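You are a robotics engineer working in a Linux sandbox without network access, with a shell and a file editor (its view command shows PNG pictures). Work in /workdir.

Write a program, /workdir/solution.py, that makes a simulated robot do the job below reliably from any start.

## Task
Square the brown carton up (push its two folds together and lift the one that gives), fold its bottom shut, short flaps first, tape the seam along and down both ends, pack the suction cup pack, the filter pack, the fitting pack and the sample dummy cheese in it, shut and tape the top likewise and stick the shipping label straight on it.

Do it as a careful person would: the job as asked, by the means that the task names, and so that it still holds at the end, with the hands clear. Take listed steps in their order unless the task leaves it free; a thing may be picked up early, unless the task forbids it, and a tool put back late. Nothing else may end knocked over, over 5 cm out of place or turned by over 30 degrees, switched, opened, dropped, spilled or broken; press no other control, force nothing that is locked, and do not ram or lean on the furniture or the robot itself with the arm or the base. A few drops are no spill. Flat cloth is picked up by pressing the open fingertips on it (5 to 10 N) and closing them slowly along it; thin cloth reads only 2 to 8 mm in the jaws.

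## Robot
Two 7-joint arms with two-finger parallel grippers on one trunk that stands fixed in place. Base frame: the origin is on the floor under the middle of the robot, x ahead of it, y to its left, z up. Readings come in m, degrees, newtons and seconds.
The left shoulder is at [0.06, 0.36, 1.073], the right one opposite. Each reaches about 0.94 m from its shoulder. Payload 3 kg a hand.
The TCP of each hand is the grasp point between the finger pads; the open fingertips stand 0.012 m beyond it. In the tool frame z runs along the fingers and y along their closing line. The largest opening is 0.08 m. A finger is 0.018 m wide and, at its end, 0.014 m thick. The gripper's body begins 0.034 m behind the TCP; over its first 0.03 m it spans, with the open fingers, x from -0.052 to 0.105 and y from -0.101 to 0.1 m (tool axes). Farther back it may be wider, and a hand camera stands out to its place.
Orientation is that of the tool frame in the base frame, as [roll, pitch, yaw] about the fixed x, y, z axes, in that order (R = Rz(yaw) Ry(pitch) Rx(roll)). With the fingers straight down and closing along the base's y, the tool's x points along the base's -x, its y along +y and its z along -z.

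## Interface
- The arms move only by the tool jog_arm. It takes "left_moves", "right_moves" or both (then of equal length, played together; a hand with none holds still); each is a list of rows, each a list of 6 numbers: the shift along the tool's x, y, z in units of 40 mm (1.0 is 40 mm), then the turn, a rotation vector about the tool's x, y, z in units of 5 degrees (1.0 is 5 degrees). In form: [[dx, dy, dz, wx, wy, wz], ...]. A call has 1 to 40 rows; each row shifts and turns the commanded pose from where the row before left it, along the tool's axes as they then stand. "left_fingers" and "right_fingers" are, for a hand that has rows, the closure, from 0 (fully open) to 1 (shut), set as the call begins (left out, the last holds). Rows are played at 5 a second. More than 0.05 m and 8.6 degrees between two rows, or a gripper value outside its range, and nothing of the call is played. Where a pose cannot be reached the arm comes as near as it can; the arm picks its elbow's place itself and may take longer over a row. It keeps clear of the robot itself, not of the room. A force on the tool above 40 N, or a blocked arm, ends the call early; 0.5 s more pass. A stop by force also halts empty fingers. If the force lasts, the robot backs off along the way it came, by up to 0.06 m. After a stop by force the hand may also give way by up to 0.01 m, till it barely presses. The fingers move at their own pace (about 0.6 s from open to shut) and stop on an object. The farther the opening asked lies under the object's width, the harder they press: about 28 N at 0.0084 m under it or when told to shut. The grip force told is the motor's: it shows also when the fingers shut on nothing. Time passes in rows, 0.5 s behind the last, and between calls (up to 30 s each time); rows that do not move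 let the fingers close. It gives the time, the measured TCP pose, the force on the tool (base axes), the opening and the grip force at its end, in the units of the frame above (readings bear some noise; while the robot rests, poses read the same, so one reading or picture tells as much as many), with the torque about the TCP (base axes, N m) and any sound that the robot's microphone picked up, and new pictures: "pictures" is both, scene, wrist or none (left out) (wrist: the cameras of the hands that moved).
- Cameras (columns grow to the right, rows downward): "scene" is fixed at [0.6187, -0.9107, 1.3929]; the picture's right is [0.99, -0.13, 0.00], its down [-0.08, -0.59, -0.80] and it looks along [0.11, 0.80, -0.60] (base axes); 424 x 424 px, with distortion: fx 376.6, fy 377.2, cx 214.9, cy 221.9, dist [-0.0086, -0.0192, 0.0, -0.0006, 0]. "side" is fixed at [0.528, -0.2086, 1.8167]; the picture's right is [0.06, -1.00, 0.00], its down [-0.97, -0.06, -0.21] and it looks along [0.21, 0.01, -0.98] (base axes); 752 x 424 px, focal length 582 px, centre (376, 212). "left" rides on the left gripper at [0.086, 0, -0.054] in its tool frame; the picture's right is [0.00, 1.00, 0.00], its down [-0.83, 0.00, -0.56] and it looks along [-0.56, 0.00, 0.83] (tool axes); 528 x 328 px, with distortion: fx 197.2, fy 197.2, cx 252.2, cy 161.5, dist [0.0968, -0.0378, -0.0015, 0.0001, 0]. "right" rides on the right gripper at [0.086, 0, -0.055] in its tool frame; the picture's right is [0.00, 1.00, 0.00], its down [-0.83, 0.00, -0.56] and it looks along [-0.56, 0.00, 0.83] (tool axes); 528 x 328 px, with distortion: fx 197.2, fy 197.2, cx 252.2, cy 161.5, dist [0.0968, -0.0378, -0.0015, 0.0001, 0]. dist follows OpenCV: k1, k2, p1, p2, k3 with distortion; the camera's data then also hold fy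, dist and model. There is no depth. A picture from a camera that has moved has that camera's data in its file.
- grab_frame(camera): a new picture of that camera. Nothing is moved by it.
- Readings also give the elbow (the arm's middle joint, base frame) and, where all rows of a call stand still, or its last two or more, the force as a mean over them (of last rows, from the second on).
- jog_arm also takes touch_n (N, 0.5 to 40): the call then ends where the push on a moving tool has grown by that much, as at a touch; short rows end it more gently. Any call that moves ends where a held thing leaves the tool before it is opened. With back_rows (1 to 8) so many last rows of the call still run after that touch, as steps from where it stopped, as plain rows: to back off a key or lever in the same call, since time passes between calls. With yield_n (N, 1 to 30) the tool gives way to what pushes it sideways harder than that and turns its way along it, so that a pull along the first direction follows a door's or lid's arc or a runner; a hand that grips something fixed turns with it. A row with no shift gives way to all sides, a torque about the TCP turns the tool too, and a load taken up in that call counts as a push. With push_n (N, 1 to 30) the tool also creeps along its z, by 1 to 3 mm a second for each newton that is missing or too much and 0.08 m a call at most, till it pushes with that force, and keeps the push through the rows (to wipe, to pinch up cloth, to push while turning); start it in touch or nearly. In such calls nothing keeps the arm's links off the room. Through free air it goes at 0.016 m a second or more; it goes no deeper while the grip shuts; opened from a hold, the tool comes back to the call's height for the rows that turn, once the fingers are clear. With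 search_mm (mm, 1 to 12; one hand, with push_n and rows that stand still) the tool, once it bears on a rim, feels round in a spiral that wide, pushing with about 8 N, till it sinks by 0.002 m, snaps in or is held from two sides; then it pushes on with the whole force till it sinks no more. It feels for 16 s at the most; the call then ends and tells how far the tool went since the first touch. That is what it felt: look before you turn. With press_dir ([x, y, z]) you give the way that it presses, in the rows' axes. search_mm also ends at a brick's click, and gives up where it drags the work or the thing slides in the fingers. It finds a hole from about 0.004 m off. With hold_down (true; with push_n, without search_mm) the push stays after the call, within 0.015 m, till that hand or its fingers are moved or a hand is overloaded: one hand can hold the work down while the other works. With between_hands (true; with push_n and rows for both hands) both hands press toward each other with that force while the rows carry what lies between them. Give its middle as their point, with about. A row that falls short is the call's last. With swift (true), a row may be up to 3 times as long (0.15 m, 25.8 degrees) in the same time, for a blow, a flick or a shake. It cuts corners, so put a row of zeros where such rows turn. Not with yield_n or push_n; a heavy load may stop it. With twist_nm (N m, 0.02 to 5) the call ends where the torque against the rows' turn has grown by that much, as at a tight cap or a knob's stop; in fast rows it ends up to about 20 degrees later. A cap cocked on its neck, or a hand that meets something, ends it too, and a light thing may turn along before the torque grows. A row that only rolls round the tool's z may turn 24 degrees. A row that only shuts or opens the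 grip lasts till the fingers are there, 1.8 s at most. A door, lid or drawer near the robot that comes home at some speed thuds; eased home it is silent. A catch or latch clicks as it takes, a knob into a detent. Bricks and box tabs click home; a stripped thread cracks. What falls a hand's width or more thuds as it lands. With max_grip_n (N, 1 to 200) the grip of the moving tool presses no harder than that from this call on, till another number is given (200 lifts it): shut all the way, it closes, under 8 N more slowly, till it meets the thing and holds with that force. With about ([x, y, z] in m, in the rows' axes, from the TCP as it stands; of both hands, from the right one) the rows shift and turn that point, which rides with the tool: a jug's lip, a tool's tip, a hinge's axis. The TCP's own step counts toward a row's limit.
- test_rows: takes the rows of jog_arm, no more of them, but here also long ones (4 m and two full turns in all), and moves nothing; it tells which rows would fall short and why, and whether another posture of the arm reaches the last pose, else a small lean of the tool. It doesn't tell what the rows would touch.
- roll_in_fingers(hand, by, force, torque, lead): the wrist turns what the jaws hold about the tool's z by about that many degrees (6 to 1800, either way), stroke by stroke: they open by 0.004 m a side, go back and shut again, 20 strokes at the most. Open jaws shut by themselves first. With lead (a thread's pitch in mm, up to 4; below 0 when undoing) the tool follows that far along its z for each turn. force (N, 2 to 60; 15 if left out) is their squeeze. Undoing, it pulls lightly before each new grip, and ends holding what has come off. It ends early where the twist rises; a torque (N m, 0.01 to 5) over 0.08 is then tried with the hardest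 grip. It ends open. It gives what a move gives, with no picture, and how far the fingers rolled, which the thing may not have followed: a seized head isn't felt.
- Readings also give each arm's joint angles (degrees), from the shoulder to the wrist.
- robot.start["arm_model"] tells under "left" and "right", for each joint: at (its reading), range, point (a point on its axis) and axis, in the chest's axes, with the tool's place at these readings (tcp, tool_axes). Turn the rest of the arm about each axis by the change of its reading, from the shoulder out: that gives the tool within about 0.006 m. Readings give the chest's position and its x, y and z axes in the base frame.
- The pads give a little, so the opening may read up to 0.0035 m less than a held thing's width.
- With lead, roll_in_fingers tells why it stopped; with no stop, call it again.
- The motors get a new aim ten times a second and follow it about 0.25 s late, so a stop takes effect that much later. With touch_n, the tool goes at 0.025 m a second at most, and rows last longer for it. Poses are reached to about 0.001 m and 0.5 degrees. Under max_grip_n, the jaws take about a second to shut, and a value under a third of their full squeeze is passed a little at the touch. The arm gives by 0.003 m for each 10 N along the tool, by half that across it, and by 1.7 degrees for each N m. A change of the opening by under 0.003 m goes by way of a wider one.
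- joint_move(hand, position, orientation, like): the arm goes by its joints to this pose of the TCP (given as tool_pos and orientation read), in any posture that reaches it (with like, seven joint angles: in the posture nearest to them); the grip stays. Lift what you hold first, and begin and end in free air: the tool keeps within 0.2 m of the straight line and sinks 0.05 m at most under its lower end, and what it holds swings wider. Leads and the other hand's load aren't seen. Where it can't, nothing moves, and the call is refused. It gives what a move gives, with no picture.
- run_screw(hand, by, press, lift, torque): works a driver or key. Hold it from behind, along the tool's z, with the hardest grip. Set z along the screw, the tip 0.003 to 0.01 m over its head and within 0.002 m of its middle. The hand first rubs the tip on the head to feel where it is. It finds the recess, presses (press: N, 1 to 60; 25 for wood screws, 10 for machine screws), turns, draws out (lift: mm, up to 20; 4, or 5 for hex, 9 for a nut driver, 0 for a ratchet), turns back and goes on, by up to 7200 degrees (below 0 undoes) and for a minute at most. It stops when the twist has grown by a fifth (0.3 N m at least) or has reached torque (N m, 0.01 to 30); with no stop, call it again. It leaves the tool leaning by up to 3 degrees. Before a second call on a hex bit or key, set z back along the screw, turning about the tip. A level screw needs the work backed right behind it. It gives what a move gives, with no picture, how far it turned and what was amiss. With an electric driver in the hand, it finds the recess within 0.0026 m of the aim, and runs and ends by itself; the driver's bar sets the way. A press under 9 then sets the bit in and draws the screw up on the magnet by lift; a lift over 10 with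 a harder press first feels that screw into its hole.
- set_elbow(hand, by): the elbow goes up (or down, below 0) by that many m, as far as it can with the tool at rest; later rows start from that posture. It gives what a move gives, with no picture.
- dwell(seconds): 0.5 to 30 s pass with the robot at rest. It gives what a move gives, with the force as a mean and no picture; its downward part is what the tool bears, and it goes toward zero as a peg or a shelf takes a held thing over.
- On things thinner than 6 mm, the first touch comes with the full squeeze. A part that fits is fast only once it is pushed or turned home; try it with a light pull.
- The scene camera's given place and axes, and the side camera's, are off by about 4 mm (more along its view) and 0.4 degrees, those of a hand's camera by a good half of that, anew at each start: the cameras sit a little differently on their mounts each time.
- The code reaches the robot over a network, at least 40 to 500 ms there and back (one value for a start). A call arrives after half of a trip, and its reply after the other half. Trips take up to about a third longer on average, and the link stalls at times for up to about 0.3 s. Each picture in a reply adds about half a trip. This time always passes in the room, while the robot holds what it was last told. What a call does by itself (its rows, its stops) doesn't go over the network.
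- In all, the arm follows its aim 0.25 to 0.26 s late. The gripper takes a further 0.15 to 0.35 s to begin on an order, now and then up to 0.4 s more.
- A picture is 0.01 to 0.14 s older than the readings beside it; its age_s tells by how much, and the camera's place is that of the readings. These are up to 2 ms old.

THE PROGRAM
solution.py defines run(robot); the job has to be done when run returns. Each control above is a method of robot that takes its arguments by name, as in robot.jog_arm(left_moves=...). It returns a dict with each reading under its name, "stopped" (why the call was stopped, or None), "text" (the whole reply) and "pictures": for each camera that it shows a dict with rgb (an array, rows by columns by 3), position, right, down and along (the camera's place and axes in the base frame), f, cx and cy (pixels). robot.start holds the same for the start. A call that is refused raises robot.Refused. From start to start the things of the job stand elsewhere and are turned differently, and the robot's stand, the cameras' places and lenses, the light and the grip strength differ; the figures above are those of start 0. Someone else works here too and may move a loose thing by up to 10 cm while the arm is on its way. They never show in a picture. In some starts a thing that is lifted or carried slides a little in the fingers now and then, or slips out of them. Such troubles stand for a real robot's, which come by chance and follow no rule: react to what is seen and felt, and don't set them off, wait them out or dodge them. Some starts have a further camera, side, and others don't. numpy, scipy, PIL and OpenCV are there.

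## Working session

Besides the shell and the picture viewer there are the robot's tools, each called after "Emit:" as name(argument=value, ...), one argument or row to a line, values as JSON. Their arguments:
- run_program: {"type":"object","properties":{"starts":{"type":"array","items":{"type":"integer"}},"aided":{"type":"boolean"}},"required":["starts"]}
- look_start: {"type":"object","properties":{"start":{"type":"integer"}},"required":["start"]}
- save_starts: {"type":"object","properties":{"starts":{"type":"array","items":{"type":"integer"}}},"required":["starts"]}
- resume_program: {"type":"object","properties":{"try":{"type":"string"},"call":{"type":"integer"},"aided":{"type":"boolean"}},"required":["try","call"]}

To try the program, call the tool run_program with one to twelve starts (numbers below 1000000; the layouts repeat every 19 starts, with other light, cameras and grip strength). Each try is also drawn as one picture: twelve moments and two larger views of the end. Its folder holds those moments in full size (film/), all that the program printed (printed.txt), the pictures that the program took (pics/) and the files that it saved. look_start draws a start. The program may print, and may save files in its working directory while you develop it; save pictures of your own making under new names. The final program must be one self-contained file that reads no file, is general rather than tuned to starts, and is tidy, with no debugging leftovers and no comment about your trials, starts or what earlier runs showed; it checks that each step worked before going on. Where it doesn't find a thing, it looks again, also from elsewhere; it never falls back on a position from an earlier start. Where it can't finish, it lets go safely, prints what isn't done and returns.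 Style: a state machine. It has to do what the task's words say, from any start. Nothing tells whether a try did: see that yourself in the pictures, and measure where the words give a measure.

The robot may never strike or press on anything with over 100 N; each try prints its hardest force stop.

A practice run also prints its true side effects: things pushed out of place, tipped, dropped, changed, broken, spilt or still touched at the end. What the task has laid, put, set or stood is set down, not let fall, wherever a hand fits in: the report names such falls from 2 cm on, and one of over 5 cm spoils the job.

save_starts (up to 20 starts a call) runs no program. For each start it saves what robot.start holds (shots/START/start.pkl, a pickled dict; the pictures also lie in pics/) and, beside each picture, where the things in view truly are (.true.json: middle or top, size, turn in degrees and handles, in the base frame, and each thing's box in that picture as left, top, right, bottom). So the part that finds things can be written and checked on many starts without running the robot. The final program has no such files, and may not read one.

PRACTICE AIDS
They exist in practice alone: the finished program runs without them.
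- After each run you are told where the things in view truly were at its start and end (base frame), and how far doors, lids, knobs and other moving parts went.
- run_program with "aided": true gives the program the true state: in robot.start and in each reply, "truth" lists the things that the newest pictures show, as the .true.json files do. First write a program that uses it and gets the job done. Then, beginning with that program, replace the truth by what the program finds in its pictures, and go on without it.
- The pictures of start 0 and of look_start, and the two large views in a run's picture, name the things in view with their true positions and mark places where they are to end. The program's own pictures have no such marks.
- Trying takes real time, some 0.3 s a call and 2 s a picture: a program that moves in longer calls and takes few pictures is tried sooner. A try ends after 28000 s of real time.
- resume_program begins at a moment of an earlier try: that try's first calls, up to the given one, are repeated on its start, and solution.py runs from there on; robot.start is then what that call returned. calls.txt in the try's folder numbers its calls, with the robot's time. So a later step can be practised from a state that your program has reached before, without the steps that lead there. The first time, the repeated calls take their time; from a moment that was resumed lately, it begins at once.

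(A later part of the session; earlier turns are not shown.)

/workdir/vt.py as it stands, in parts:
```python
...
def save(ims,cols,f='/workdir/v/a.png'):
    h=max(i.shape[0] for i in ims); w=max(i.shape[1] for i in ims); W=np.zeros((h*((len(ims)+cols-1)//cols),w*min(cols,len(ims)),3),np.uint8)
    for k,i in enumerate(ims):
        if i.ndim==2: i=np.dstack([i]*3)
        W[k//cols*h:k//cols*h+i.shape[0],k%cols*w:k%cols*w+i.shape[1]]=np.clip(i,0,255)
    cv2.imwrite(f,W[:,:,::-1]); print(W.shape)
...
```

```bash
cd /workdir && sed -n 800,1154p src/p6_job.py
```

```text
        arms, box = self.arms, self.box
        beside = pointing(box.at(0, 0.058, 0.004), -box.across, 55)
        arms.true_up("left")
        lifted = arms.aim["left"].up(0.04)
        arms.go("left", [lifted, lifted.shifted(0.02 * Z + 0.12 * box.across - 0.03 * box.along),
                         beside.shifted(0.05 * (Z + box.across))])
        arms.true_up("left")
        arms.go("left", beside.up(0.008), step=0.02)
        arms.press("left", 15, hold_down=True)
        return self.tape_near_half

    def tape_near_half(self):
        self.roll([(0.015, 18), (-0.015, 27), (-0.045, 37), (-0.07, 44), (-0.09, 49), (-0.103, self.END_LEAN)])
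        return self.cut_tape

    def cut_tape(self):
        """Takes the tape round the near edge and down the near end, and tips the gun till its blade cuts."""
        arms, box, roller, lean = self.arms, self.box, self.roller, self.END_LEAN
        arc = [roller(-0.109 - 0.017 * sin(k), self.roller_height - 0.01 + 0.017 * cos(k), lean) for k in (20, 55, 90)]
        if arms.go("right", arc + [roller(-0.127, -0.011, lean)], touch_n=12, step=0.005):
            self.roller_height += 0.004
            raise Setback("the tape gun has caught on the carton's edge")
        self.roller_touch(-0.1, -0.011, lean, 2)
        pivot = self.roll_on_end(-1, -self.TAPE_LEG[self.upright], 2.5, 6)
        for turn in (4, 4, 4, 3, 3, 3):
            if self.tape_runs():
                tipped = arms.aim["right"].turned(rot(box.across, turn), pivot)
                arms.press("right", self.ROLLER_PUSH, toward=box.along, to=[tipped] * 3, step=0.006, turn=2)
        arms.go("right", arms.aim["right"].shifted(-0.04 * box.along), step=0.01)
        arms.true_up("right")
        if self.tape_runs():
            arms.go("right", [roller(-0.145, 0.03, 48), roller(-0.112, 0.025, lean)], step=0.012)
            raise Setback("the tape was not heard to snap")
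        self.flaps = "taped"
        arms.true_up("left")
        lifted = arms.aim["left"].shifted(0.06 * Z + 0.03 * box.across)
        arms.move(left=[lifted, lifted.shifted(0.06 * Z + 0.12 * box.across)],
                  right=[roller(-0.155, 0.0, 36), roller(-0.14, 0.06, 26)], step=0.025, turn=6)
        return self.return_gun

    def return_gun(self):
        """Lays the tape gun down where it was found, and looks whether it lies there."""
        arms, home = self.arms, self.gun_home
        arms.true_up("right")
        if self.holds("right"):
            rest, here, way = self.load.pose, arms.aim["right"], []
            if here.p[1] > self.box.p[1] - 0.12:
                low, high = self.gun_beside(0.0)
                here, way = low, [arms.within_reach("right", here.at_height(max(here.p[2], high.p[2]))), high, low]
            arms.go("right", way + self.swing_gun(here, rest.up(0.09)), step=0.03, turn=7)
            arms.go("right", rest.up(-0.006), touch_n=10, step=0.005)
            if arms.pose("right").p[2] - rest.p[2] > 0.02:
                raise Setback("the tape gun doesn't come down on the table")
            arms.grip("right", 0.3)
            arms.go("right", arms.aim["right"].up(0.1), step=0.025)
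        self.load, self.site.gun = None, home
        gun = self.see_gun()
        if gun is None:
            return self.fetch_gun
        self.site.gun = gun
        astray = norm(gun.at(0.1) - home.at(0.1)) > 0.035 or abs(gun.yaw - home.yaw) > 20
        if not astray:
            self.done("put the tape gun back")
        if self.flaps != "taped":
            return self.see_seam if self.flaps == "shut" else self.see_again
        return self.take_gun if astray and self.tries["take_gun"] < 8 else self.check_tape

    def fetch_gun(self):
        """Looks for a tape gun that has fallen, and takes one step toward having it lie ready."""
        if self.tries["fetch_gun"] > 14:
            raise Setback("the tape gun doesn't come to lie ready")
        if self.flaps == "shut":
            self.open_and_rise("left")
            self.flaps = "ajar"
        self.see_box()
        pose, box, site = self.see_fallen_gun(), self.box, copy(self.site)
        gun = Place(at_height(pose.p + pose.R @ GunModel.HANDLE, self.table), azimuth(pose.R[:, 0]))
        face, drawn_in = round(pose.R[2, 2]), box.p[0] < self.spot.p[0] - 0.03
        self.site.gun, site.gun = gun, None
        if face > 0 and self.lies_ready(gun, spare=0.012):
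            if drawn_in:
                return self.shift_box(self.spot.p)
            return self.take_gun if self.flaps == "taped" else self.fold_right_flap
        solids = site.loose() + [Solid(box, (0.11, 0.08), box.p[2] + 0.03)]
        goal = self.on_table(max(0.72, site.edge + 0.16), box.p[1] - 0.36)
        turn = face and norm(gun.at(0.09) - goal) < 0.17 and site.gun_turn(gun, face, goal, solids)
        if turn:
            return self.turn_gun(gun, *turn)
        push = site.gun_push(pose, gun, face, goal, solids)
        if push:
            return self.push_gun(*push, 10 if face else 6)
        if drawn_in:
            raise Setback("the right hand can't get at the fallen tape gun")
        return self.shift_box(self.spot.at(-0.06))

    def shift_box(self, spot):
        """Slides the carton between both hands, away from a gun behind it or back again."""
        half, goal = self.squeeze(45), Place(at_height(spot, self.box.p[2]), 0.0)
        way = [(self.box, half), (goal, half), (goal, 0.1)]
        self.arms.move(*([on_wall(place, hand, span, 45) for place, span in way] for hand in HANDS), step=0.008)
        self.box = goal
        self.stand_by(*HANDS)
        return self.fetch_gun

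    def push_gun(self, grip, way, force):
        """Presses on the gun's head and draws it along the way."""
        arms = self.arms
        self.travel(right=way[-1].up(0.09), rf=grip.closure)
        arms.go("right", [arms.within_reach("right", pose.up(0.09)) for pose in way[::-1]], step=0.02)
        if not arms.go("right", grip.pose.up(-0.025), touch_n=3, step=0.005):
            raise Setback("the tape gun's head is not to be felt")
        arms.press("right", force)
        way = [pose.at_height(arms.aim["right"].p[2]) for pose in way[1:]]
        arms.press("right", force, to=way, step=0.001 * force)
        arms.go("right", arms.within_reach("right", arms.aim["right"].up(0.09)), step=0.02)
        return self.fetch_gun

    def turn_gun(self, gun, grip, goal, end):
        """Lets the gun hang from a light pinch, turns it and lays it down over its head, with its hub up."""
        arms = self.arms
        self.travel(right=arms.within_reach("right", grip.pose.up(0.09)), rf=grip.closure)
        self.reach_in(right=grip.pose)
        self.load = grip._replace(pose=None)
        arms.go("right", [grip.pose] * 7, 1, max_grip_n=14)
        way = [Pose(gun.at(0.08, 0, 0.33), frame(-Z, grip.pose.R[:, 0])), Pose(goal.at(0.11, 0, 0.33), end.R)]
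        arms.go("right", [arms.within_reach("right", pose) for pose in way], step=0.02, turn=6)
        if not arms.go("right", arms.aim["right"].up(-0.08), touch_n=2, step=0.004):
            raise Setback("the tape gun doesn't hang from the fingers")
        arc = [arms.aim["right"].shifted(-0.28 * (sin(k) * goal.along + (1 - cos(k)) * Z)) for k in (10, 20, 30)]
        arms.press("right", 2, to=arc, step=0.008)
        arms.go("right", [arc[-1].shifted(-0.06 * (goal.along + Z)), end.up(0.03)], step=0.012)
        arms.go("right", end.up(-0.004), touch_n=6, step=0.004)
        arms.grip("right", grip.closure, max_grip_n=200)
        self.load = None
        arms.go("right", arms.aim["right"].up(0.1), step=0.025)
        return self.fetch_gun

    def check_tape(self):
        """Looks at the seam from above and at both ends."""
        arms = self.arms
        contrasts = list(tape_contrast(self.see_box(), self.box, [(a, 0.002) for a in np.linspace(-0.095, 0.095, 11)]))
        for end in (-1, 1):
            view = pointing(self.box.at(0.095 * end, 0, 0.04), -end * self.box.along, 90)
            arms.go("right", [arms.within_reach("right", view.up(0.04)), view])
            contrasts += list(tape_contrast(self.look("right"), self.box, [(0.108 * end, -h) for h in (0.009, 0.028)]))
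            arms.go("right", arms.within_reach("right", view.up(0.06)))
        if min(contrasts) < 0.2:
            self.flaps = "ajar"
            raise Setback("tape is missing from the seam or from an end")
        self.done("shut and tape its top" if self.upright else "shut and tape its bottom")
        return self.take_label if self.upright else self.turn_over

    def squeeze(self, dip):
        """Brings both hands against the carton's long walls, and gives half the span at which they hold it."""
        arms, box = self.arms, self.box
        self.travel(**{hand: on_wall(box, hand, 0.097, dip) for hand in HANDS}, lf=0, rf=0)
        if not arms.move(*(on_wall(box, hand, 0.07, dip) for hand in HANDS), touch_n=5, step=0.004):
            raise Setback("the carton is not between the hands")
        spans = [SIDE[hand] * (arms.pose(hand).p - on_wall(box, hand, 0, dip).p) @ box.across for hand in HANDS]
        if abs(np.mean(spans) - 0.079) > 0.005:
            raise Setback("the hands are not on the carton's walls")
        return np.mean(spans) - 0.0025

    def turn_over(self):
        """Lifts the carton between both hands, turns it end over end and sets it on its taped bottom."""
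        arms, box = self.arms, self.box

        def both(half, dip, roll=0.0, lift=0.0, homeward=0.0):
            place = Place(box.p + homeward * at_height(self.spot.p - box.p, 0), (1 - homeward) * box.yaw)
            return [on_wall(place, hand, half, dip, roll).up(lift) for hand in HANDS]

        half, drop = self.squeeze(40), self.RIM[False] - self.RIM[True] - 0.004
        way = [both(half, 40)] * 2 + [both(half, 40 - 40 * f, 0, 0.1 * f) for f in np.linspace(0.1, 1, 10)]
        way += [both(half, 0, roll, 0.1, roll / 180) for roll in range(15, 181, 15)]
        way += [both(half, -32 * f, 180, 0.1 - (0.085 + drop) * f, 1) for f in np.linspace(0.1, 1, 10)]
        arms.move(*zip(*way), step=0.02, turn=6)
        if (arms.force("left") - arms.force("right")) @ box.across < 2.5:
            raise Setback("the carton has slipped from between the hands")
        arms.move(*both(half, -32, 180, -drop - 0.012, 1), touch_n=2, step=0.003)
        self.flaps, self.skew, self.upright = "up", 0.0, True
        arms.move(*([arms.aim[hand].shifted(SIDE[hand] * d * Y) for d in (0.02, 0.04)] for hand in HANDS))
        self.cruise = self.table + 0.24
        self.box = Place(self.spot.at(0, 0, self.RIM[True]), 0.0)
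        self.stand_by(*HANDS)
        return self.see_again

    # ------------------------------------------------------------ packing

    def berth(self, item):
        """Where an item is to stand in the carton: on the floor, else on the pile that it fills best or the lowest."""
        floor, options = self.table + self.FLOOR, []
        for end in (1, -1):
            place = Place(self.box.at(end * 0.037), self.box.yaw + 90 * (1 - end))
            rim = footprint(place, *item.spans) + item.aside * place.along
            under = [solid for solid in self.packed if solid.place.outside(rim, solid.half).min() < -0.002]
            base, cost = max(under, key=lambda solid: solid.top, default=None), 0
            if base:
                spare = self.box.p[2] - 0.0155 - base.top - item.size[2]
                cost = (spare if spare > 0 else 1 - spare) + 0.5 * (base.place.outside(place.p, base.half) > 0)
            options.append((cost, Place(at_height(place.p, base.top if base else floor), place.yaw)))
        return min(options, key=lambda option: option[0])[1]

    def pack(self):
        """Brings the next item within the right hand's reach or, once it is, sets it into the carton."""
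        arms, site, box = self.arms, self.site, self.box
        if not site.items:
            return self.fold_short_flaps
        if self.tries["pack"] > 30:
            raise Setback("packing makes no headway")
        item = next(iter(site.items))
        grip = site.packing_grip(item, box)
        if grip is None:
            move = site.fetch_plan(item, box)
            if move is None:
                site.items[item] = self.see_item(item)
                raise Setback(f"no hand can get at the {item.name}")
            self.shift_item(*move, site.open_box(box))
            return self.pack
        grip = self.hover(item, grip)
        if grip is None:
            return self.pack
        self.pick(grip)
        berth = self.berth(item)
        pose = pointing(berth.at(0, 0, item.size[2] - item.depth), berth.along, 90)
        self.travel(right=pose.at_height(box.p[2] + 0.125))
        self.check_grip()
        arms.go("right", pose.at_height(box.p[2] + 0.085))
        stacked = berth.p[2] > self.table + 0.02
        arms.go("right", pose.up(-0.003), touch_n=16 if stacked else 24, step=0.005)
        if arms.pose("right").p[2] - pose.p[2] > (0.012 if stacked else 0.032):
            raise Setback(f"the {item.name} doesn't go down into the carton")
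        arms.grip("right", 1 - (grip.width + 0.012) / OPENING)
        self.load = None
        arms.go("right", pose.at_height(box.p[2] + 0.1), step=0.025)
        return self.check_packed

    def check_packed(self):
        """Looks whether the item whose turn it is lies in the carton, and notes the room that it takes there."""
        item = next(iter(self.site.items))
        berth = self.berth(item)
        shot = self.see_box(berth.along)
        floor = at_height(self.box.p, self.table + self.FLOOR)
        inside = 0.085, 0.06
        place = item.find([shot], at_height(floor, berth.p[2]), inside) or item.find([shot], floor, inside)
        if place or item.glimpsed(shot, level_grid(floor + 0.04 * Z, (0.095, 0.065), 0.003)):
            place = place or berth
            self.packed.append(Solid(place, item.half, place.p[2] + item.size[2]))
            del self.site.items[item]
            self.done("pack the " + item.name)
        return self.pack

    # ------------------------------------------------------------ the label

    def take_label(self):
        arms, site = self.arms, self.site
        hand, moved = site.label_plan(self.box, 0.018 if self.tries["take_label"] == 1 else 0.004)
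        if norm(moved.p - self.box.p) > 0.01:
            self.push_aside(moved)
            return self.take_label
        old = site.label
        self.stand_by(OTHER[hand], beside=old.p[1])
        site.label = self.see_label([self.look_from(hand, old.p[0] - 0.06, old.p[1], self.table + 0.22)])
        if norm(site.label.p - old.p) > 0.02 and self.tries["take_label"] < 8:
            return self.take_label
        grip, way = site.label_grip(hand), site.label.along
        self.travel(**{hand: grip.shifted(-0.035 * way), hand[0] + "f": 0.5})
        self.reach_in(**{hand: grip}, force=4)
        # The lower jaw lifts the stiff label's edge to the jaws' slant before they shut, lest they lever it.
        arms.grip(hand, 0.75)
        arms.go(hand, grip.shifted(0.016 * Z + 0.003 * way), step=0.004)
        for closure in (0.9, 1):
            arms.grip(hand, closure)
        arms.go(hand, grip.shifted(0.07 * Z - 0.04 * way), step=0.006)
        self.labeller = hand
        return self.lay_label

    def push_aside(self, goal):
        self.stand_by("left", beside=goal.p[1])
        self.travel(right=on_wall(self.box, "right", 0.095, 45), rf=0)
        self.arms.go("right", on_wall(goal, "right", 0.075, 45), step=0.008)
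        self.arms.go("right", on_wall(goal, "right", 0.1, 45))
        self.box = goal
        self.see_box()

    def lay_label(self):
        """One hand lays the label's free end on the carton, and the other one's camera sees that it is straight."""
        arms, box, hand = self.arms, self.box, self.labeller
        presser, label = OTHER[hand], label_place(box)
        view, goal = on_label(label, presser, 0.07, 0.065), label.at(0.031)
        lay = Pose(label.at(-0.052, 0, 0.036), frame(box.along - Z, SIDE[hand] * box.across))
        self.stand_by(presser, beside=box.p[1])
        self.travel(**{hand: lay.up(0.03), hand[0] + "f": 1})
        arms.go(hand, lay, step=0.008)
        self.travel(**{presser: arms.within_reach(presser, view), presser[0] + "f": 0})
        end = LABEL_END.find([self.look(presser)], goal, (0.009, 0.04))
        if end is None:
            shot = self.look_from(presser, *self.site.label.at(-0.08)[:2], self.table + 0.24)
            if LABEL.find([shot], self.site.label.p, (0.03, 0.03)):
                raise Setback("the label has stayed on its feeder")
            # A label that sits askew in the jaws doesn't reach down as far.
            lay = lay.shifted(0.008 * (box.along - Z))
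            arms.go(hand, lay, step=0.004)
            self.travel(**{presser: arms.within_reach(presser, view)})
            end = LABEL_END.find([self.look(presser)], goal, (0.009, 0.04))
        for _ in range(3):
            if end and (abs(end.yaw - box.yaw) > 3 or norm(end.p - goal) > 0.007):
                former, lay = lay, lay.turned(rot(Z, box.yaw - end.yaw), end.p).shifted(goal - end.p)
                arms.go(hand, [former.up(0.025), lay.up(0.025), lay], step=0.008, turn=4)
                end = LABEL_END.find([self.look(presser)], goal, (0.009, 0.04))
        return self.pin_label

    def pin_label(self):
        """The free hand presses the label's end on, and the other one lets go."""
        arms, box, hand, label = self.arms, self.box, self.labeller, label_place(self.box)
        presser, lay = OTHER[hand], arms.aim[hand]
        arms.go(presser, on_label(label, presser, 0.036, 0.025), self.DAB_CLOSURE[presser], step=0.015)
        if not arms.go(presser, on_label(label, presser, 0.036, -0.01), touch_n=6, step=0.004):
            raise Setback("the carton's top is not to be felt")
        arms.press(presser, 8, rows=5, hold_down=True)
        arms.grip(hand, 0.85)
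        arms.go(hand, lay.shifted(-0.04 * box.along), step=0.005)
        arms.go(hand, lay.shifted(-0.05 * box.along + 0.03 * Z + 0.25 * SIDE[hand] * box.across))
        self.stand_by(hand, beside=box.p[1])
        arms.true_up(presser)
        arms.go(presser, arms.aim[presser].up(0.04), step=0.015)
        return self.press_label

    def press_label(self):
        """Looks where the label has come to lie and presses it on along its length."""
        arms, hand = self.arms, OTHER[self.labeller]
        label = STUCK_LABEL.find([self.see_box()], self.box.p, (0.08, 0.06))
        if label is None and self.tries["lay_label"] < 3:
            # It may have clung to the fingers that brought it.
            return self.lay_label
        label = label or label_place(self.box)
        self.stand_by(self.labeller, beside=self.box.p[1])
        self.travel(**{hand: on_label(label, hand, 0.042, 0.035), hand[0] + "f": self.DAB_CLOSURE[hand]})
        for a in (0.042, 0, -0.04):
            arms.go(hand, on_label(label, hand, a, 0.014), step=0.015)
            if not arms.go(hand, on_label(label, hand, a, -0.012), touch_n=8, step=0.003):
                raise Setback("the label is not to be felt")
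            arms.go(hand, arms.aim[hand].up(0.025), step=0.012)
        return self.check_label

    def check_label(self):
        label = STUCK_LABEL.find([self.see_box()], self.box.p, (0.08, 0.06))
        self.stand_by(*HANDS, beside=self.box.p[1])
        if not label or abs(label.yaw - self.box.yaw) > 6:
            raise Setback("the label is not to be seen straight on the carton")
        self.done("stick the label on")
        return None


def run(robot):
    Job(robot).run()
```

```bash
cd /workdir && cat src/p4_box.py && cat src/p2_shot.py && ls runs/082_start215 runs/082_start215/pics | head -80
```

```text
# ---------------------------------------------------------------- finding the standing carton

class Edge(NamedTuple):
    """A pair of level edges of the carton: along its seam or not, how far off its middle, and above its rim."""
    lengthwise: bool
    offset: float
    height: float

    def points(self, yaw, skew):
        along, across = heading(yaw)[:2], heading(yaw + 90 + skew)[:2]
        run, aside = (0.098 * along, across) if self.lengthwise else (0.068 * across, along)
        return np.vstack([np.linspace(-1, 1, 15)[:, None] * run + side * self.offset * aside for side in (1, -1)])

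    def contrast(self, shot, grid, yaw, skew):
        """How much each point of a level grid, raised to this edge's height, looks like such an edge."""
        view = cv2.GaussianBlur(np.log(shot.sample(shot.colour, grid + self.height * Z) + 8), (0, 0), 0.9)
        normal = heading(yaw + 90 if self.lengthwise else yaw + skew)
        slope = sum(cv2.Sobel(view, cv2.CV_32F, *order) * float(part) for order, part in zip(((1, 0), (0, 1)), normal))
        slope = np.sqrt(np.mean(slope ** 2, axis=2)) / 8
        seen = cv2.erode(shot.sample(shot.seen, grid + self.height * Z), np.ones((7, 7), np.uint8))
        return slope / (slope + 0.03) * seen


# What shows of the carton from above, by the state of the flaps that are uppermost.
RIM_EDGES = (Edge(True, 0.0775, 0.001), Edge(False, 0.107, 0.0))
OUTLINES = {"up": (Edge(True, 0.0765, 0.076), Edge(False, 0.1065, 0.072)),
            "spread": (Edge(True, 0.075, 0.0), Edge(False, 0.1065, 0.072)),
            "folding": RIM_EDGES, "half shut": RIM_EDGES, "ajar": (*RIM_EDGES, Edge(True, 0.0235, 0.0545)),
            "shut": (*RIM_EDGES, Edge(True, 0.0, 0.002)), "taped": RIM_EDGES}


def find_box(shot, box, skew, flaps, reach):
    """The carton within reach of where it was, and by how much it is out of square; the place holds the score."""
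    edges, half = OUTLINES[flaps], round(0.17 + reach, 3)
    grid = level_grid(box.p, (half, half), 0.001)
    maps = [edge.contrast(shot, grid, box.yaw, skew) for edge in edges]
    best = 0.0, np.zeros(2), box.yaw, skew
    for span, step, turns, turn, blur in ((reach, 0.004, 3 + int(40 * reach), 2.5, 3.0), (0.005, 0.001, 3, 0.8, 1.8),
                                          (0.0012, 0.0004, 3, 0.25, 1.5)):
        blurred = [cv2.GaussianBlur(image, (0, 0), blur) for image in maps]
        shifts = level_grid((*best[1], 0), (span, span), step).reshape(-1, 3)[:, :2]
        doubt = 0.08 * np.linalg.norm(shifts, axis=1) / reach
        steps, found = turn * np.arange(-turns, turns + 1), []
        for yaw in best[2] + steps:
            for shear in best[3] + 1.6 * steps if flaps == "up" else [skew]:
                cells = [np.float32(1000 * (shifts[:, None] + edge.points(yaw, shear) + half)) for edge in edges]
                score = np.mean([cv2.remap(image, cell, None, cv2.INTER_LINEAR).mean(axis=1)
                                 for image, cell in zip(blurred, cells)], axis=0)
                i = np.argmax(score - doubt)
                found.append((score[i] - doubt[i], shifts[i], yaw, shear, score[i]))
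        best = max(found, key=lambda option: option[0])
    _, shift, yaw, shear, score = best
    return Place(box.p + (*shift, 0), float(yaw), float(score)), float(shear)


def tape_contrast(shot, box, stations):
    """How much deeper than the card beside it the seam's colour is at each of these places (along, up)."""
    rgb = shot.sample(shot.colour, [[box.at(a, b, h) for b in np.linspace(-0.05, 0.05, 21)] for a, h in stations]) + 4
    depth = np.log(rgb[..., 0] / rgb[..., 2])
    return depth[:, 8:13].mean(axis=1) - depth[:, [0, 1, 2, -3, -2, -1]].mean(axis=1)

# ---------------------------------------------------------------- pictures

def level_grid(centre, half, pitch):
    """Points of a level grid, x growing along its rows and y along its columns."""
    xs, ys = (pitch * np.arange(-round(h / pitch), round(h / pitch) + 1) for h in half)
    return np.asarray(centre, float) + xs[None, :, None] * X + ys[:, None, None] * Y


class Shot:
    """A picture from a hand's camera, white-balanced on the wooden table top."""

    WOOD = np.array([200.0, 152.0, 95.0])
    # log(red / green), log(blue / green) and how far they may stray
    TINTS = {"wood": (0.27, -0.45, 0.17), "plain": (0.0, -0.06, 0.25), "green": (-0.55, -0.4, 0.42),
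             "blue": (-0.42, 0.42, 0.42), "orange": (0.56, -1.1, 0.42)}

    # The camera's drawn place and axes in the tool frame, and the outline (right, down; mm) that it would see
    # of an open finger's black pad at PAD_DEPTH.
    PLACE, AXES = np.array([0.0857, 0.0, -0.0546]), np.array([[0, 1, 0], [-0.827, 0, -0.562], [-0.562, 0, 0.827]])
    PAD = np.array([(48.3, 26.9), (37.9, 27.1), (37.4, 29.0), (37.9, 30.9), (36.3, 31.5), (35.8, 34.6), (36.4, 40.2),
                    (39.2, 42.6), (38.4, 44.7), (40.5, 51.0), (49.1, 51.3), (54.8, 40.9), (56.0, 40.7)])
    PAD_DEPTH = 0.095

    def __init__(self, picture, tool, mount=(0.0, 0.0, 0.0)):
        """mount: how far the camera sits from its drawn place, along its own axes."""
        self.mount = np.asarray(mount, float)
        self.eye = tool.p + tool.R @ (self.PLACE + self.mount @ self.AXES)
        self.axes = np.array([picture[k] for k in ("right", "down", "along")], float)
        self.focal = np.array([picture["f"], picture.get("fy", picture["f"])], float)
        self.centre = np.array([picture["cx"], picture["cy"]], float) - 0.5
        self.distortion = list(picture.get("dist", [0.0] * 5))
        self.rgb = np.asarray(picture["rgb"], np.float32)
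        self.seen = self._beside_fingers()
        self.colour = self.rgb
        self._maps = {}

    def _lens(self, local):
        depth = np.maximum(local[..., 2], 1e-3)
        x, y = local[..., 0] / depth, local[..., 1] / depth
        k1, k2, p1, p2, k3 = self.distortion
        r = np.minimum(x * x + y * y, 2.6)
        radial = 1 + k1 * r + k2 * r * r + k3 * r ** 3
        bent = [x * radial + 2 * p1 * x * y + p2 * (r + 2 * x * x), y * radial + p1 * (r + 2 * y * y) + 2 * p2 * x * y]
        return np.stack(bent, -1) * self.focal + self.centre

    def pixels(self, points):
        return self._lens((np.asarray(points, float) - self.eye) @ self.axes.T)

    def _beside_fingers(self):
        """1 where the picture is not hidden by the hand's own open fingers."""
        seen = np.ones(self.rgb.shape[:2], np.float32)
        outlines = [[(0.036, 0.015), (0.058, 0.015), (0.036, -0.012), (0.062, -0.012)],
                    [(0.04, -0.005), (0.06, -0.005), (0.05, -0.05), (0.1, -0.05)]]
        for side in (1, -1):
            for outline in outlines:
                corners = np.array([(x, side * y, z) for x in (-0.012, 0.012) for y, z in outline])
                pixels = self._lens((corners - self.PLACE) @ self.AXES.T - self.mount)
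                cv2.fillConvexPoly(seen, cv2.convexHull(np.round(pixels).astype(np.int32)), 0)
        return seen

    def hide(self, corners):
        """Blanks out the convex thing that has these corners."""
        cv2.fillConvexPoly(self.seen, cv2.convexHull(np.round(self.pixels(corners)).astype(np.int32)), 0)
        self._maps = {}

    def _pad(self, side, mount):
        return self._lens(np.column_stack([self.PAD * (side, 1) / 1000, [self.PAD_DEPTH] * len(self.PAD)]) - mount)

    def find_mount(self, other):
        """Where the camera really sits, from where the open fingers' pads show in this picture and another."""
        def slopes(image):
            image = cv2.GaussianBlur(image.astype(np.float32), (0, 0), 1.0)
            return np.dstack([cv2.Sobel(image, cv2.CV_32F, 1, 0), cv2.Sobel(image, cv2.CV_32F, 0, 1)])

        picture = slopes(np.sqrt(np.maximum(self.rgb, other.rgb).mean(axis=2)))
        mount = np.zeros(3)
        for reach in (24, 5):
            middles = []
            for side in (1, -1):
                outline = self._pad(side, mount)
                corner = np.floor(outline.min(axis=0)).astype(int) - 5
                width, height = np.ceil(outline.max(axis=0)).astype(int) + 6 - corner
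                drawn = np.ones((8 * height, 8 * width), np.float32)
                cv2.fillPoly(drawn, [np.round(8 * (outline - corner) + 3.5).astype(np.int32)], 0)
                window = picture[corner[1] - reach:, corner[0] - reach:][:height + 2 * reach, :width + 2 * reach]
                pattern = slopes(cv2.resize(drawn, (width, height), interpolation=cv2.INTER_AREA))
                match = cv2.matchTemplate(window, pattern, cv2.TM_CCORR)
                peak = cv2.minMaxLoc(cv2.resize(match, None, fx=8, fy=8, interpolation=cv2.INTER_CUBIC))[3]
                middles.append(outline.mean(axis=0) + (np.array(peak) - 3.5) / 8 - reach)
            mount = least_squares(lambda m: np.ravel([self._pad(side, m).mean(axis=0) - middle for side, middle
                                                      in zip((1, -1), middles)]), mount, x_scale=0.001).x
        return mount

    def sample(self, image, points):
        """The image's values at these points in space (an array of rows by columns by 3); 0 outside."""
        uv = np.clip(self.pixels(points), -9, 9999).astype(np.float32)
        return cv2.remap(image, uv[..., 0], uv[..., 1], cv2.INTER_LINEAR, borderValue=0)

    def wood(self, table):
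        """The colour that this picture gives the table top."""
        points = level_grid((0.74, -0.23, table), (0.16, 0.47), 0.005)
        rgb = self.sample(self.rgb, points)[self.sample(self.seen, points) > 0.99]
        warm = (rgb[:, 0] > 1.05 * rgb[:, 1]) & (rgb[:, 1] > 1.15 * rgb[:, 2]) & (rgb[:, 1] > 50)
        return np.median(rgb[warm], axis=0) if warm.sum() > 200 else self.WOOD

    def balance(self, wood):
        self.colour = self.rgb * (self.WOOD / wood).astype(np.float32)
        return self

    def map(self, name):
        """How much, from 0 to 1, each pixel is of this kind."""
        if name not in self._maps:
            logs = np.log(cv2.GaussianBlur(self.colour, (0, 0), 0.5) + 4)
            grey = logs.mean(axis=2)
            if name in self.TINTS:
                red, blue, spread = self.TINTS[name]
                stray = np.hypot(logs[..., 0] - logs[..., 1] - red, logs[..., 2] - logs[..., 1] - blue)
                kind = np.exp(-(stray / spread) ** 4) * np.clip((grey - np.log(22)) / 0.5, 0, 1)
            elif name == "white":
                kind = self.map("plain") * np.clip((np.exp(grey) - 70) / 90, 0, 1)
            elif name == "black":
                kind = np.clip((110 - np.exp(logs[..., 0])) / 40, 0, 1) * (1 - self.map("wood"))
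            else:
                around = cv2.morphologyEx(grey, cv2.MORPH_CLOSE, np.ones((9, 9), np.uint8))
                on_card = np.clip(3 * cv2.blur(self.map("wood"), (17, 17)) - 1.2, 0, 1)
                kind = np.clip((around - grey - 0.06) / 0.4, 0, 1) * on_card
            self._maps[name] = (kind * self.seen).astype(np.float32)
        return self._maps[name]

runs/082_start215:
calls.txt
film
film.png
pics
printed.txt
solution.py

runs/082_start215/pics:
000_left.json
000_left.png
000_right.json
000_right.png
000_scene.json
000_scene.png
000_side.json
000_side.png
005_right.json
005_right.png
006_left.json
006_left.png
008_right.json
008_right.png
016_left.json
016_left.png
019_left.json
019_left.png
032_left.json
032_left.png
035_left.json
035_left.png
044_left.json
044_left.png
048_right.json
048_right.png
057_right.json
057_right.png
080_right.json
080_right.png
095_right.json
095_right.png
133_right.json
133_right.png
136_right.json
136_right.png
143_left.json
143_left.png
145_left.json
145_left.png
196_right.json
196_right.png
199_right.json
199_right.png
201_right.json
201_right.png
204_right.json
204_right.png
212_right.json
212_right.png
222_right.json
222_right.png
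230_right.json
230_right.png
240_right.json
240_right.png
247_right.json
247_right.png
257_right.json
257_right.png
265_right.json
265_right.png
274_right.json
274_right.png
```

```bash
cd /workdir && cut -c1-220 runs/082_start216/calls.txt | sed -n 1,110p; ls runs/082_start216/pics
```

```text
1 1.0 s jog_arm
2 3.5 s joint_move
3 5.4 s joint_move
4 5.6 s grab_frame
5 5.9 s grab_frame
6 8.8 s jog_arm
7 9.0 s grab_frame
8 13.3 s jog_arm
9 15.5 s jog_arm
10 16.8 s jog_arm
11 23.0 s jog_arm
12 28.5 s jog_arm
13 28.7 s grab_frame
14 30.6 s jog_arm
15 32.2 s jog_arm
16 33.7 s jog_arm
17 35.5 s jog_arm
18 37.0 s jog_arm
19 42.5 s jog_arm
20 48.6 s jog_arm
21 48.7 s grab_frame
22 54.8 s jog_arm
23 57.5 s jog_arm
24 57.6 s grab_frame
25 61.0 s jog_arm
26 62.8 s jog_arm
27 65.1 s jog_arm
28 70.1 s jog_arm
29 71.1 s jog_arm
30 73.0 s jog_arm
31 73.2 s grab_frame
32 78.6 s jog_arm
33 80.5 s jog_arm
34 84.0 s jog_arm
35 88.5 s jog_arm
36 97.2 s jog_arm
37 99.2 s jog_arm
38 104.5 s jog_arm
39 107.2 s jog_arm
40 109.2 s jog_arm
41 117.9 s jog_arm
42 119.8 s jog_arm
43 121.7 s jog_arm
44 123.6 s jog_arm
45 124.6 s jog_arm
46 127.1 s jog_arm
47 130.4 s jog_arm
48 130.5 s grab_frame
49 138.2 s jog_arm
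50 140.9 s jog_arm
51 142.4 s jog_arm
52 147.7 s jog_arm
53 160.3 s dwell
54 163.8 s jog_arm
55 165.7 s jog_arm
56 167.2 s jog_arm
57 169.7 s jog_arm
58 175.4 s jog_arm
59 175.6 s grab_frame
60 181.7 s jog_arm
61 184.0 s jog_arm
62 187.8 s jog_arm
63 189.5 s jog_arm
64 190.9 s jog_arm
65 194.6 s jog_arm
66 196.5 s jog_arm
67 197.9 s jog_arm
68 201.8 s jog_arm
69 205.2 s jog_arm
70 205.3 s grab_frame
71 211.6 s jog_arm
72 213.7 s jog_arm
73 218.4 s jog_arm
74 220.1 s jog_arm
75 221.5 s jog_arm
76 225.2 s jog_arm
77 227.1 s jog_arm
78 228.6 s jog_arm
79 232.2 s jog_arm
80 236.0 s jog_arm
81 236.2 s grab_frame
82 242.1 s jog_arm
83 244.4 s jog_arm
84 248.3 s jog_arm
85 250.1 s jog_arm
86 251.6 s jog_arm
87 255.2 s jog_arm
88 257.1 s jog_arm
89 258.6 s jog_arm
90 262.3 s jog_arm
91 265.7 s jog_arm
92 265.9 s grab_frame
93 272.2 s jog_arm
94 274.4 s jog_arm
95 278.4 s jog_arm
96 280.3 s jog_arm
97 281.7 s jog_arm
98 285.4 s jog_arm
99 287.3 s jog_arm
100 288.8 s jog_arm
101 292.4 s jog_arm
000_left.json
000_left.png
000_right.json
000_right.png
000_scene.json
000_scene.png
000_side.json
000_side.png
005_right.json
005_right.png
006_left.json
006_left.png
008_right.json
008_right.png
017_left.json
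017_left.png
028_left.json
028_left.png
032_right.json
032_right.png
041_right.json
041_right.png
064_right.json
064_right.png
079_right.json
079_right.png
093_right.json
093_right.png
106_right.json
106_right.png
119_right.json
119_right.png
```

```bash
cd /workdir && cat > /tmp/m.py <<'E'
from PIL import Image
import sys
def mont(files,out='v/a.png',cols=2,s=1.3):
    ims=[Image.open(f).convert('RGB') for f in files]
    w,h=int(ims[0].width*s),int(ims[0].height*s)
    rows=(len(ims)+cols-1)//cols
    M=Image.new('RGB',(w*cols,h*rows))
    for i,im in enumerate(ims): M.paste(im.resize((w,h),Image.LANCZOS),(i%cols*w,i//cols*h))
    M.save(out)
E
rm -f v/a.png v/b.png; python3 - <<'E'
exec(open('/tmp/m.py').read())
d='runs/082_start216/pics/'
mont([d+n+'_right.png' for n in ('064','079','093','106','119')])
d='runs/082_start215/pics/'
mont([d+n+'_right.png' for n in ('133','199','201','204','212','222')],out='v/b.png')
E
```

```text
(no output)
```

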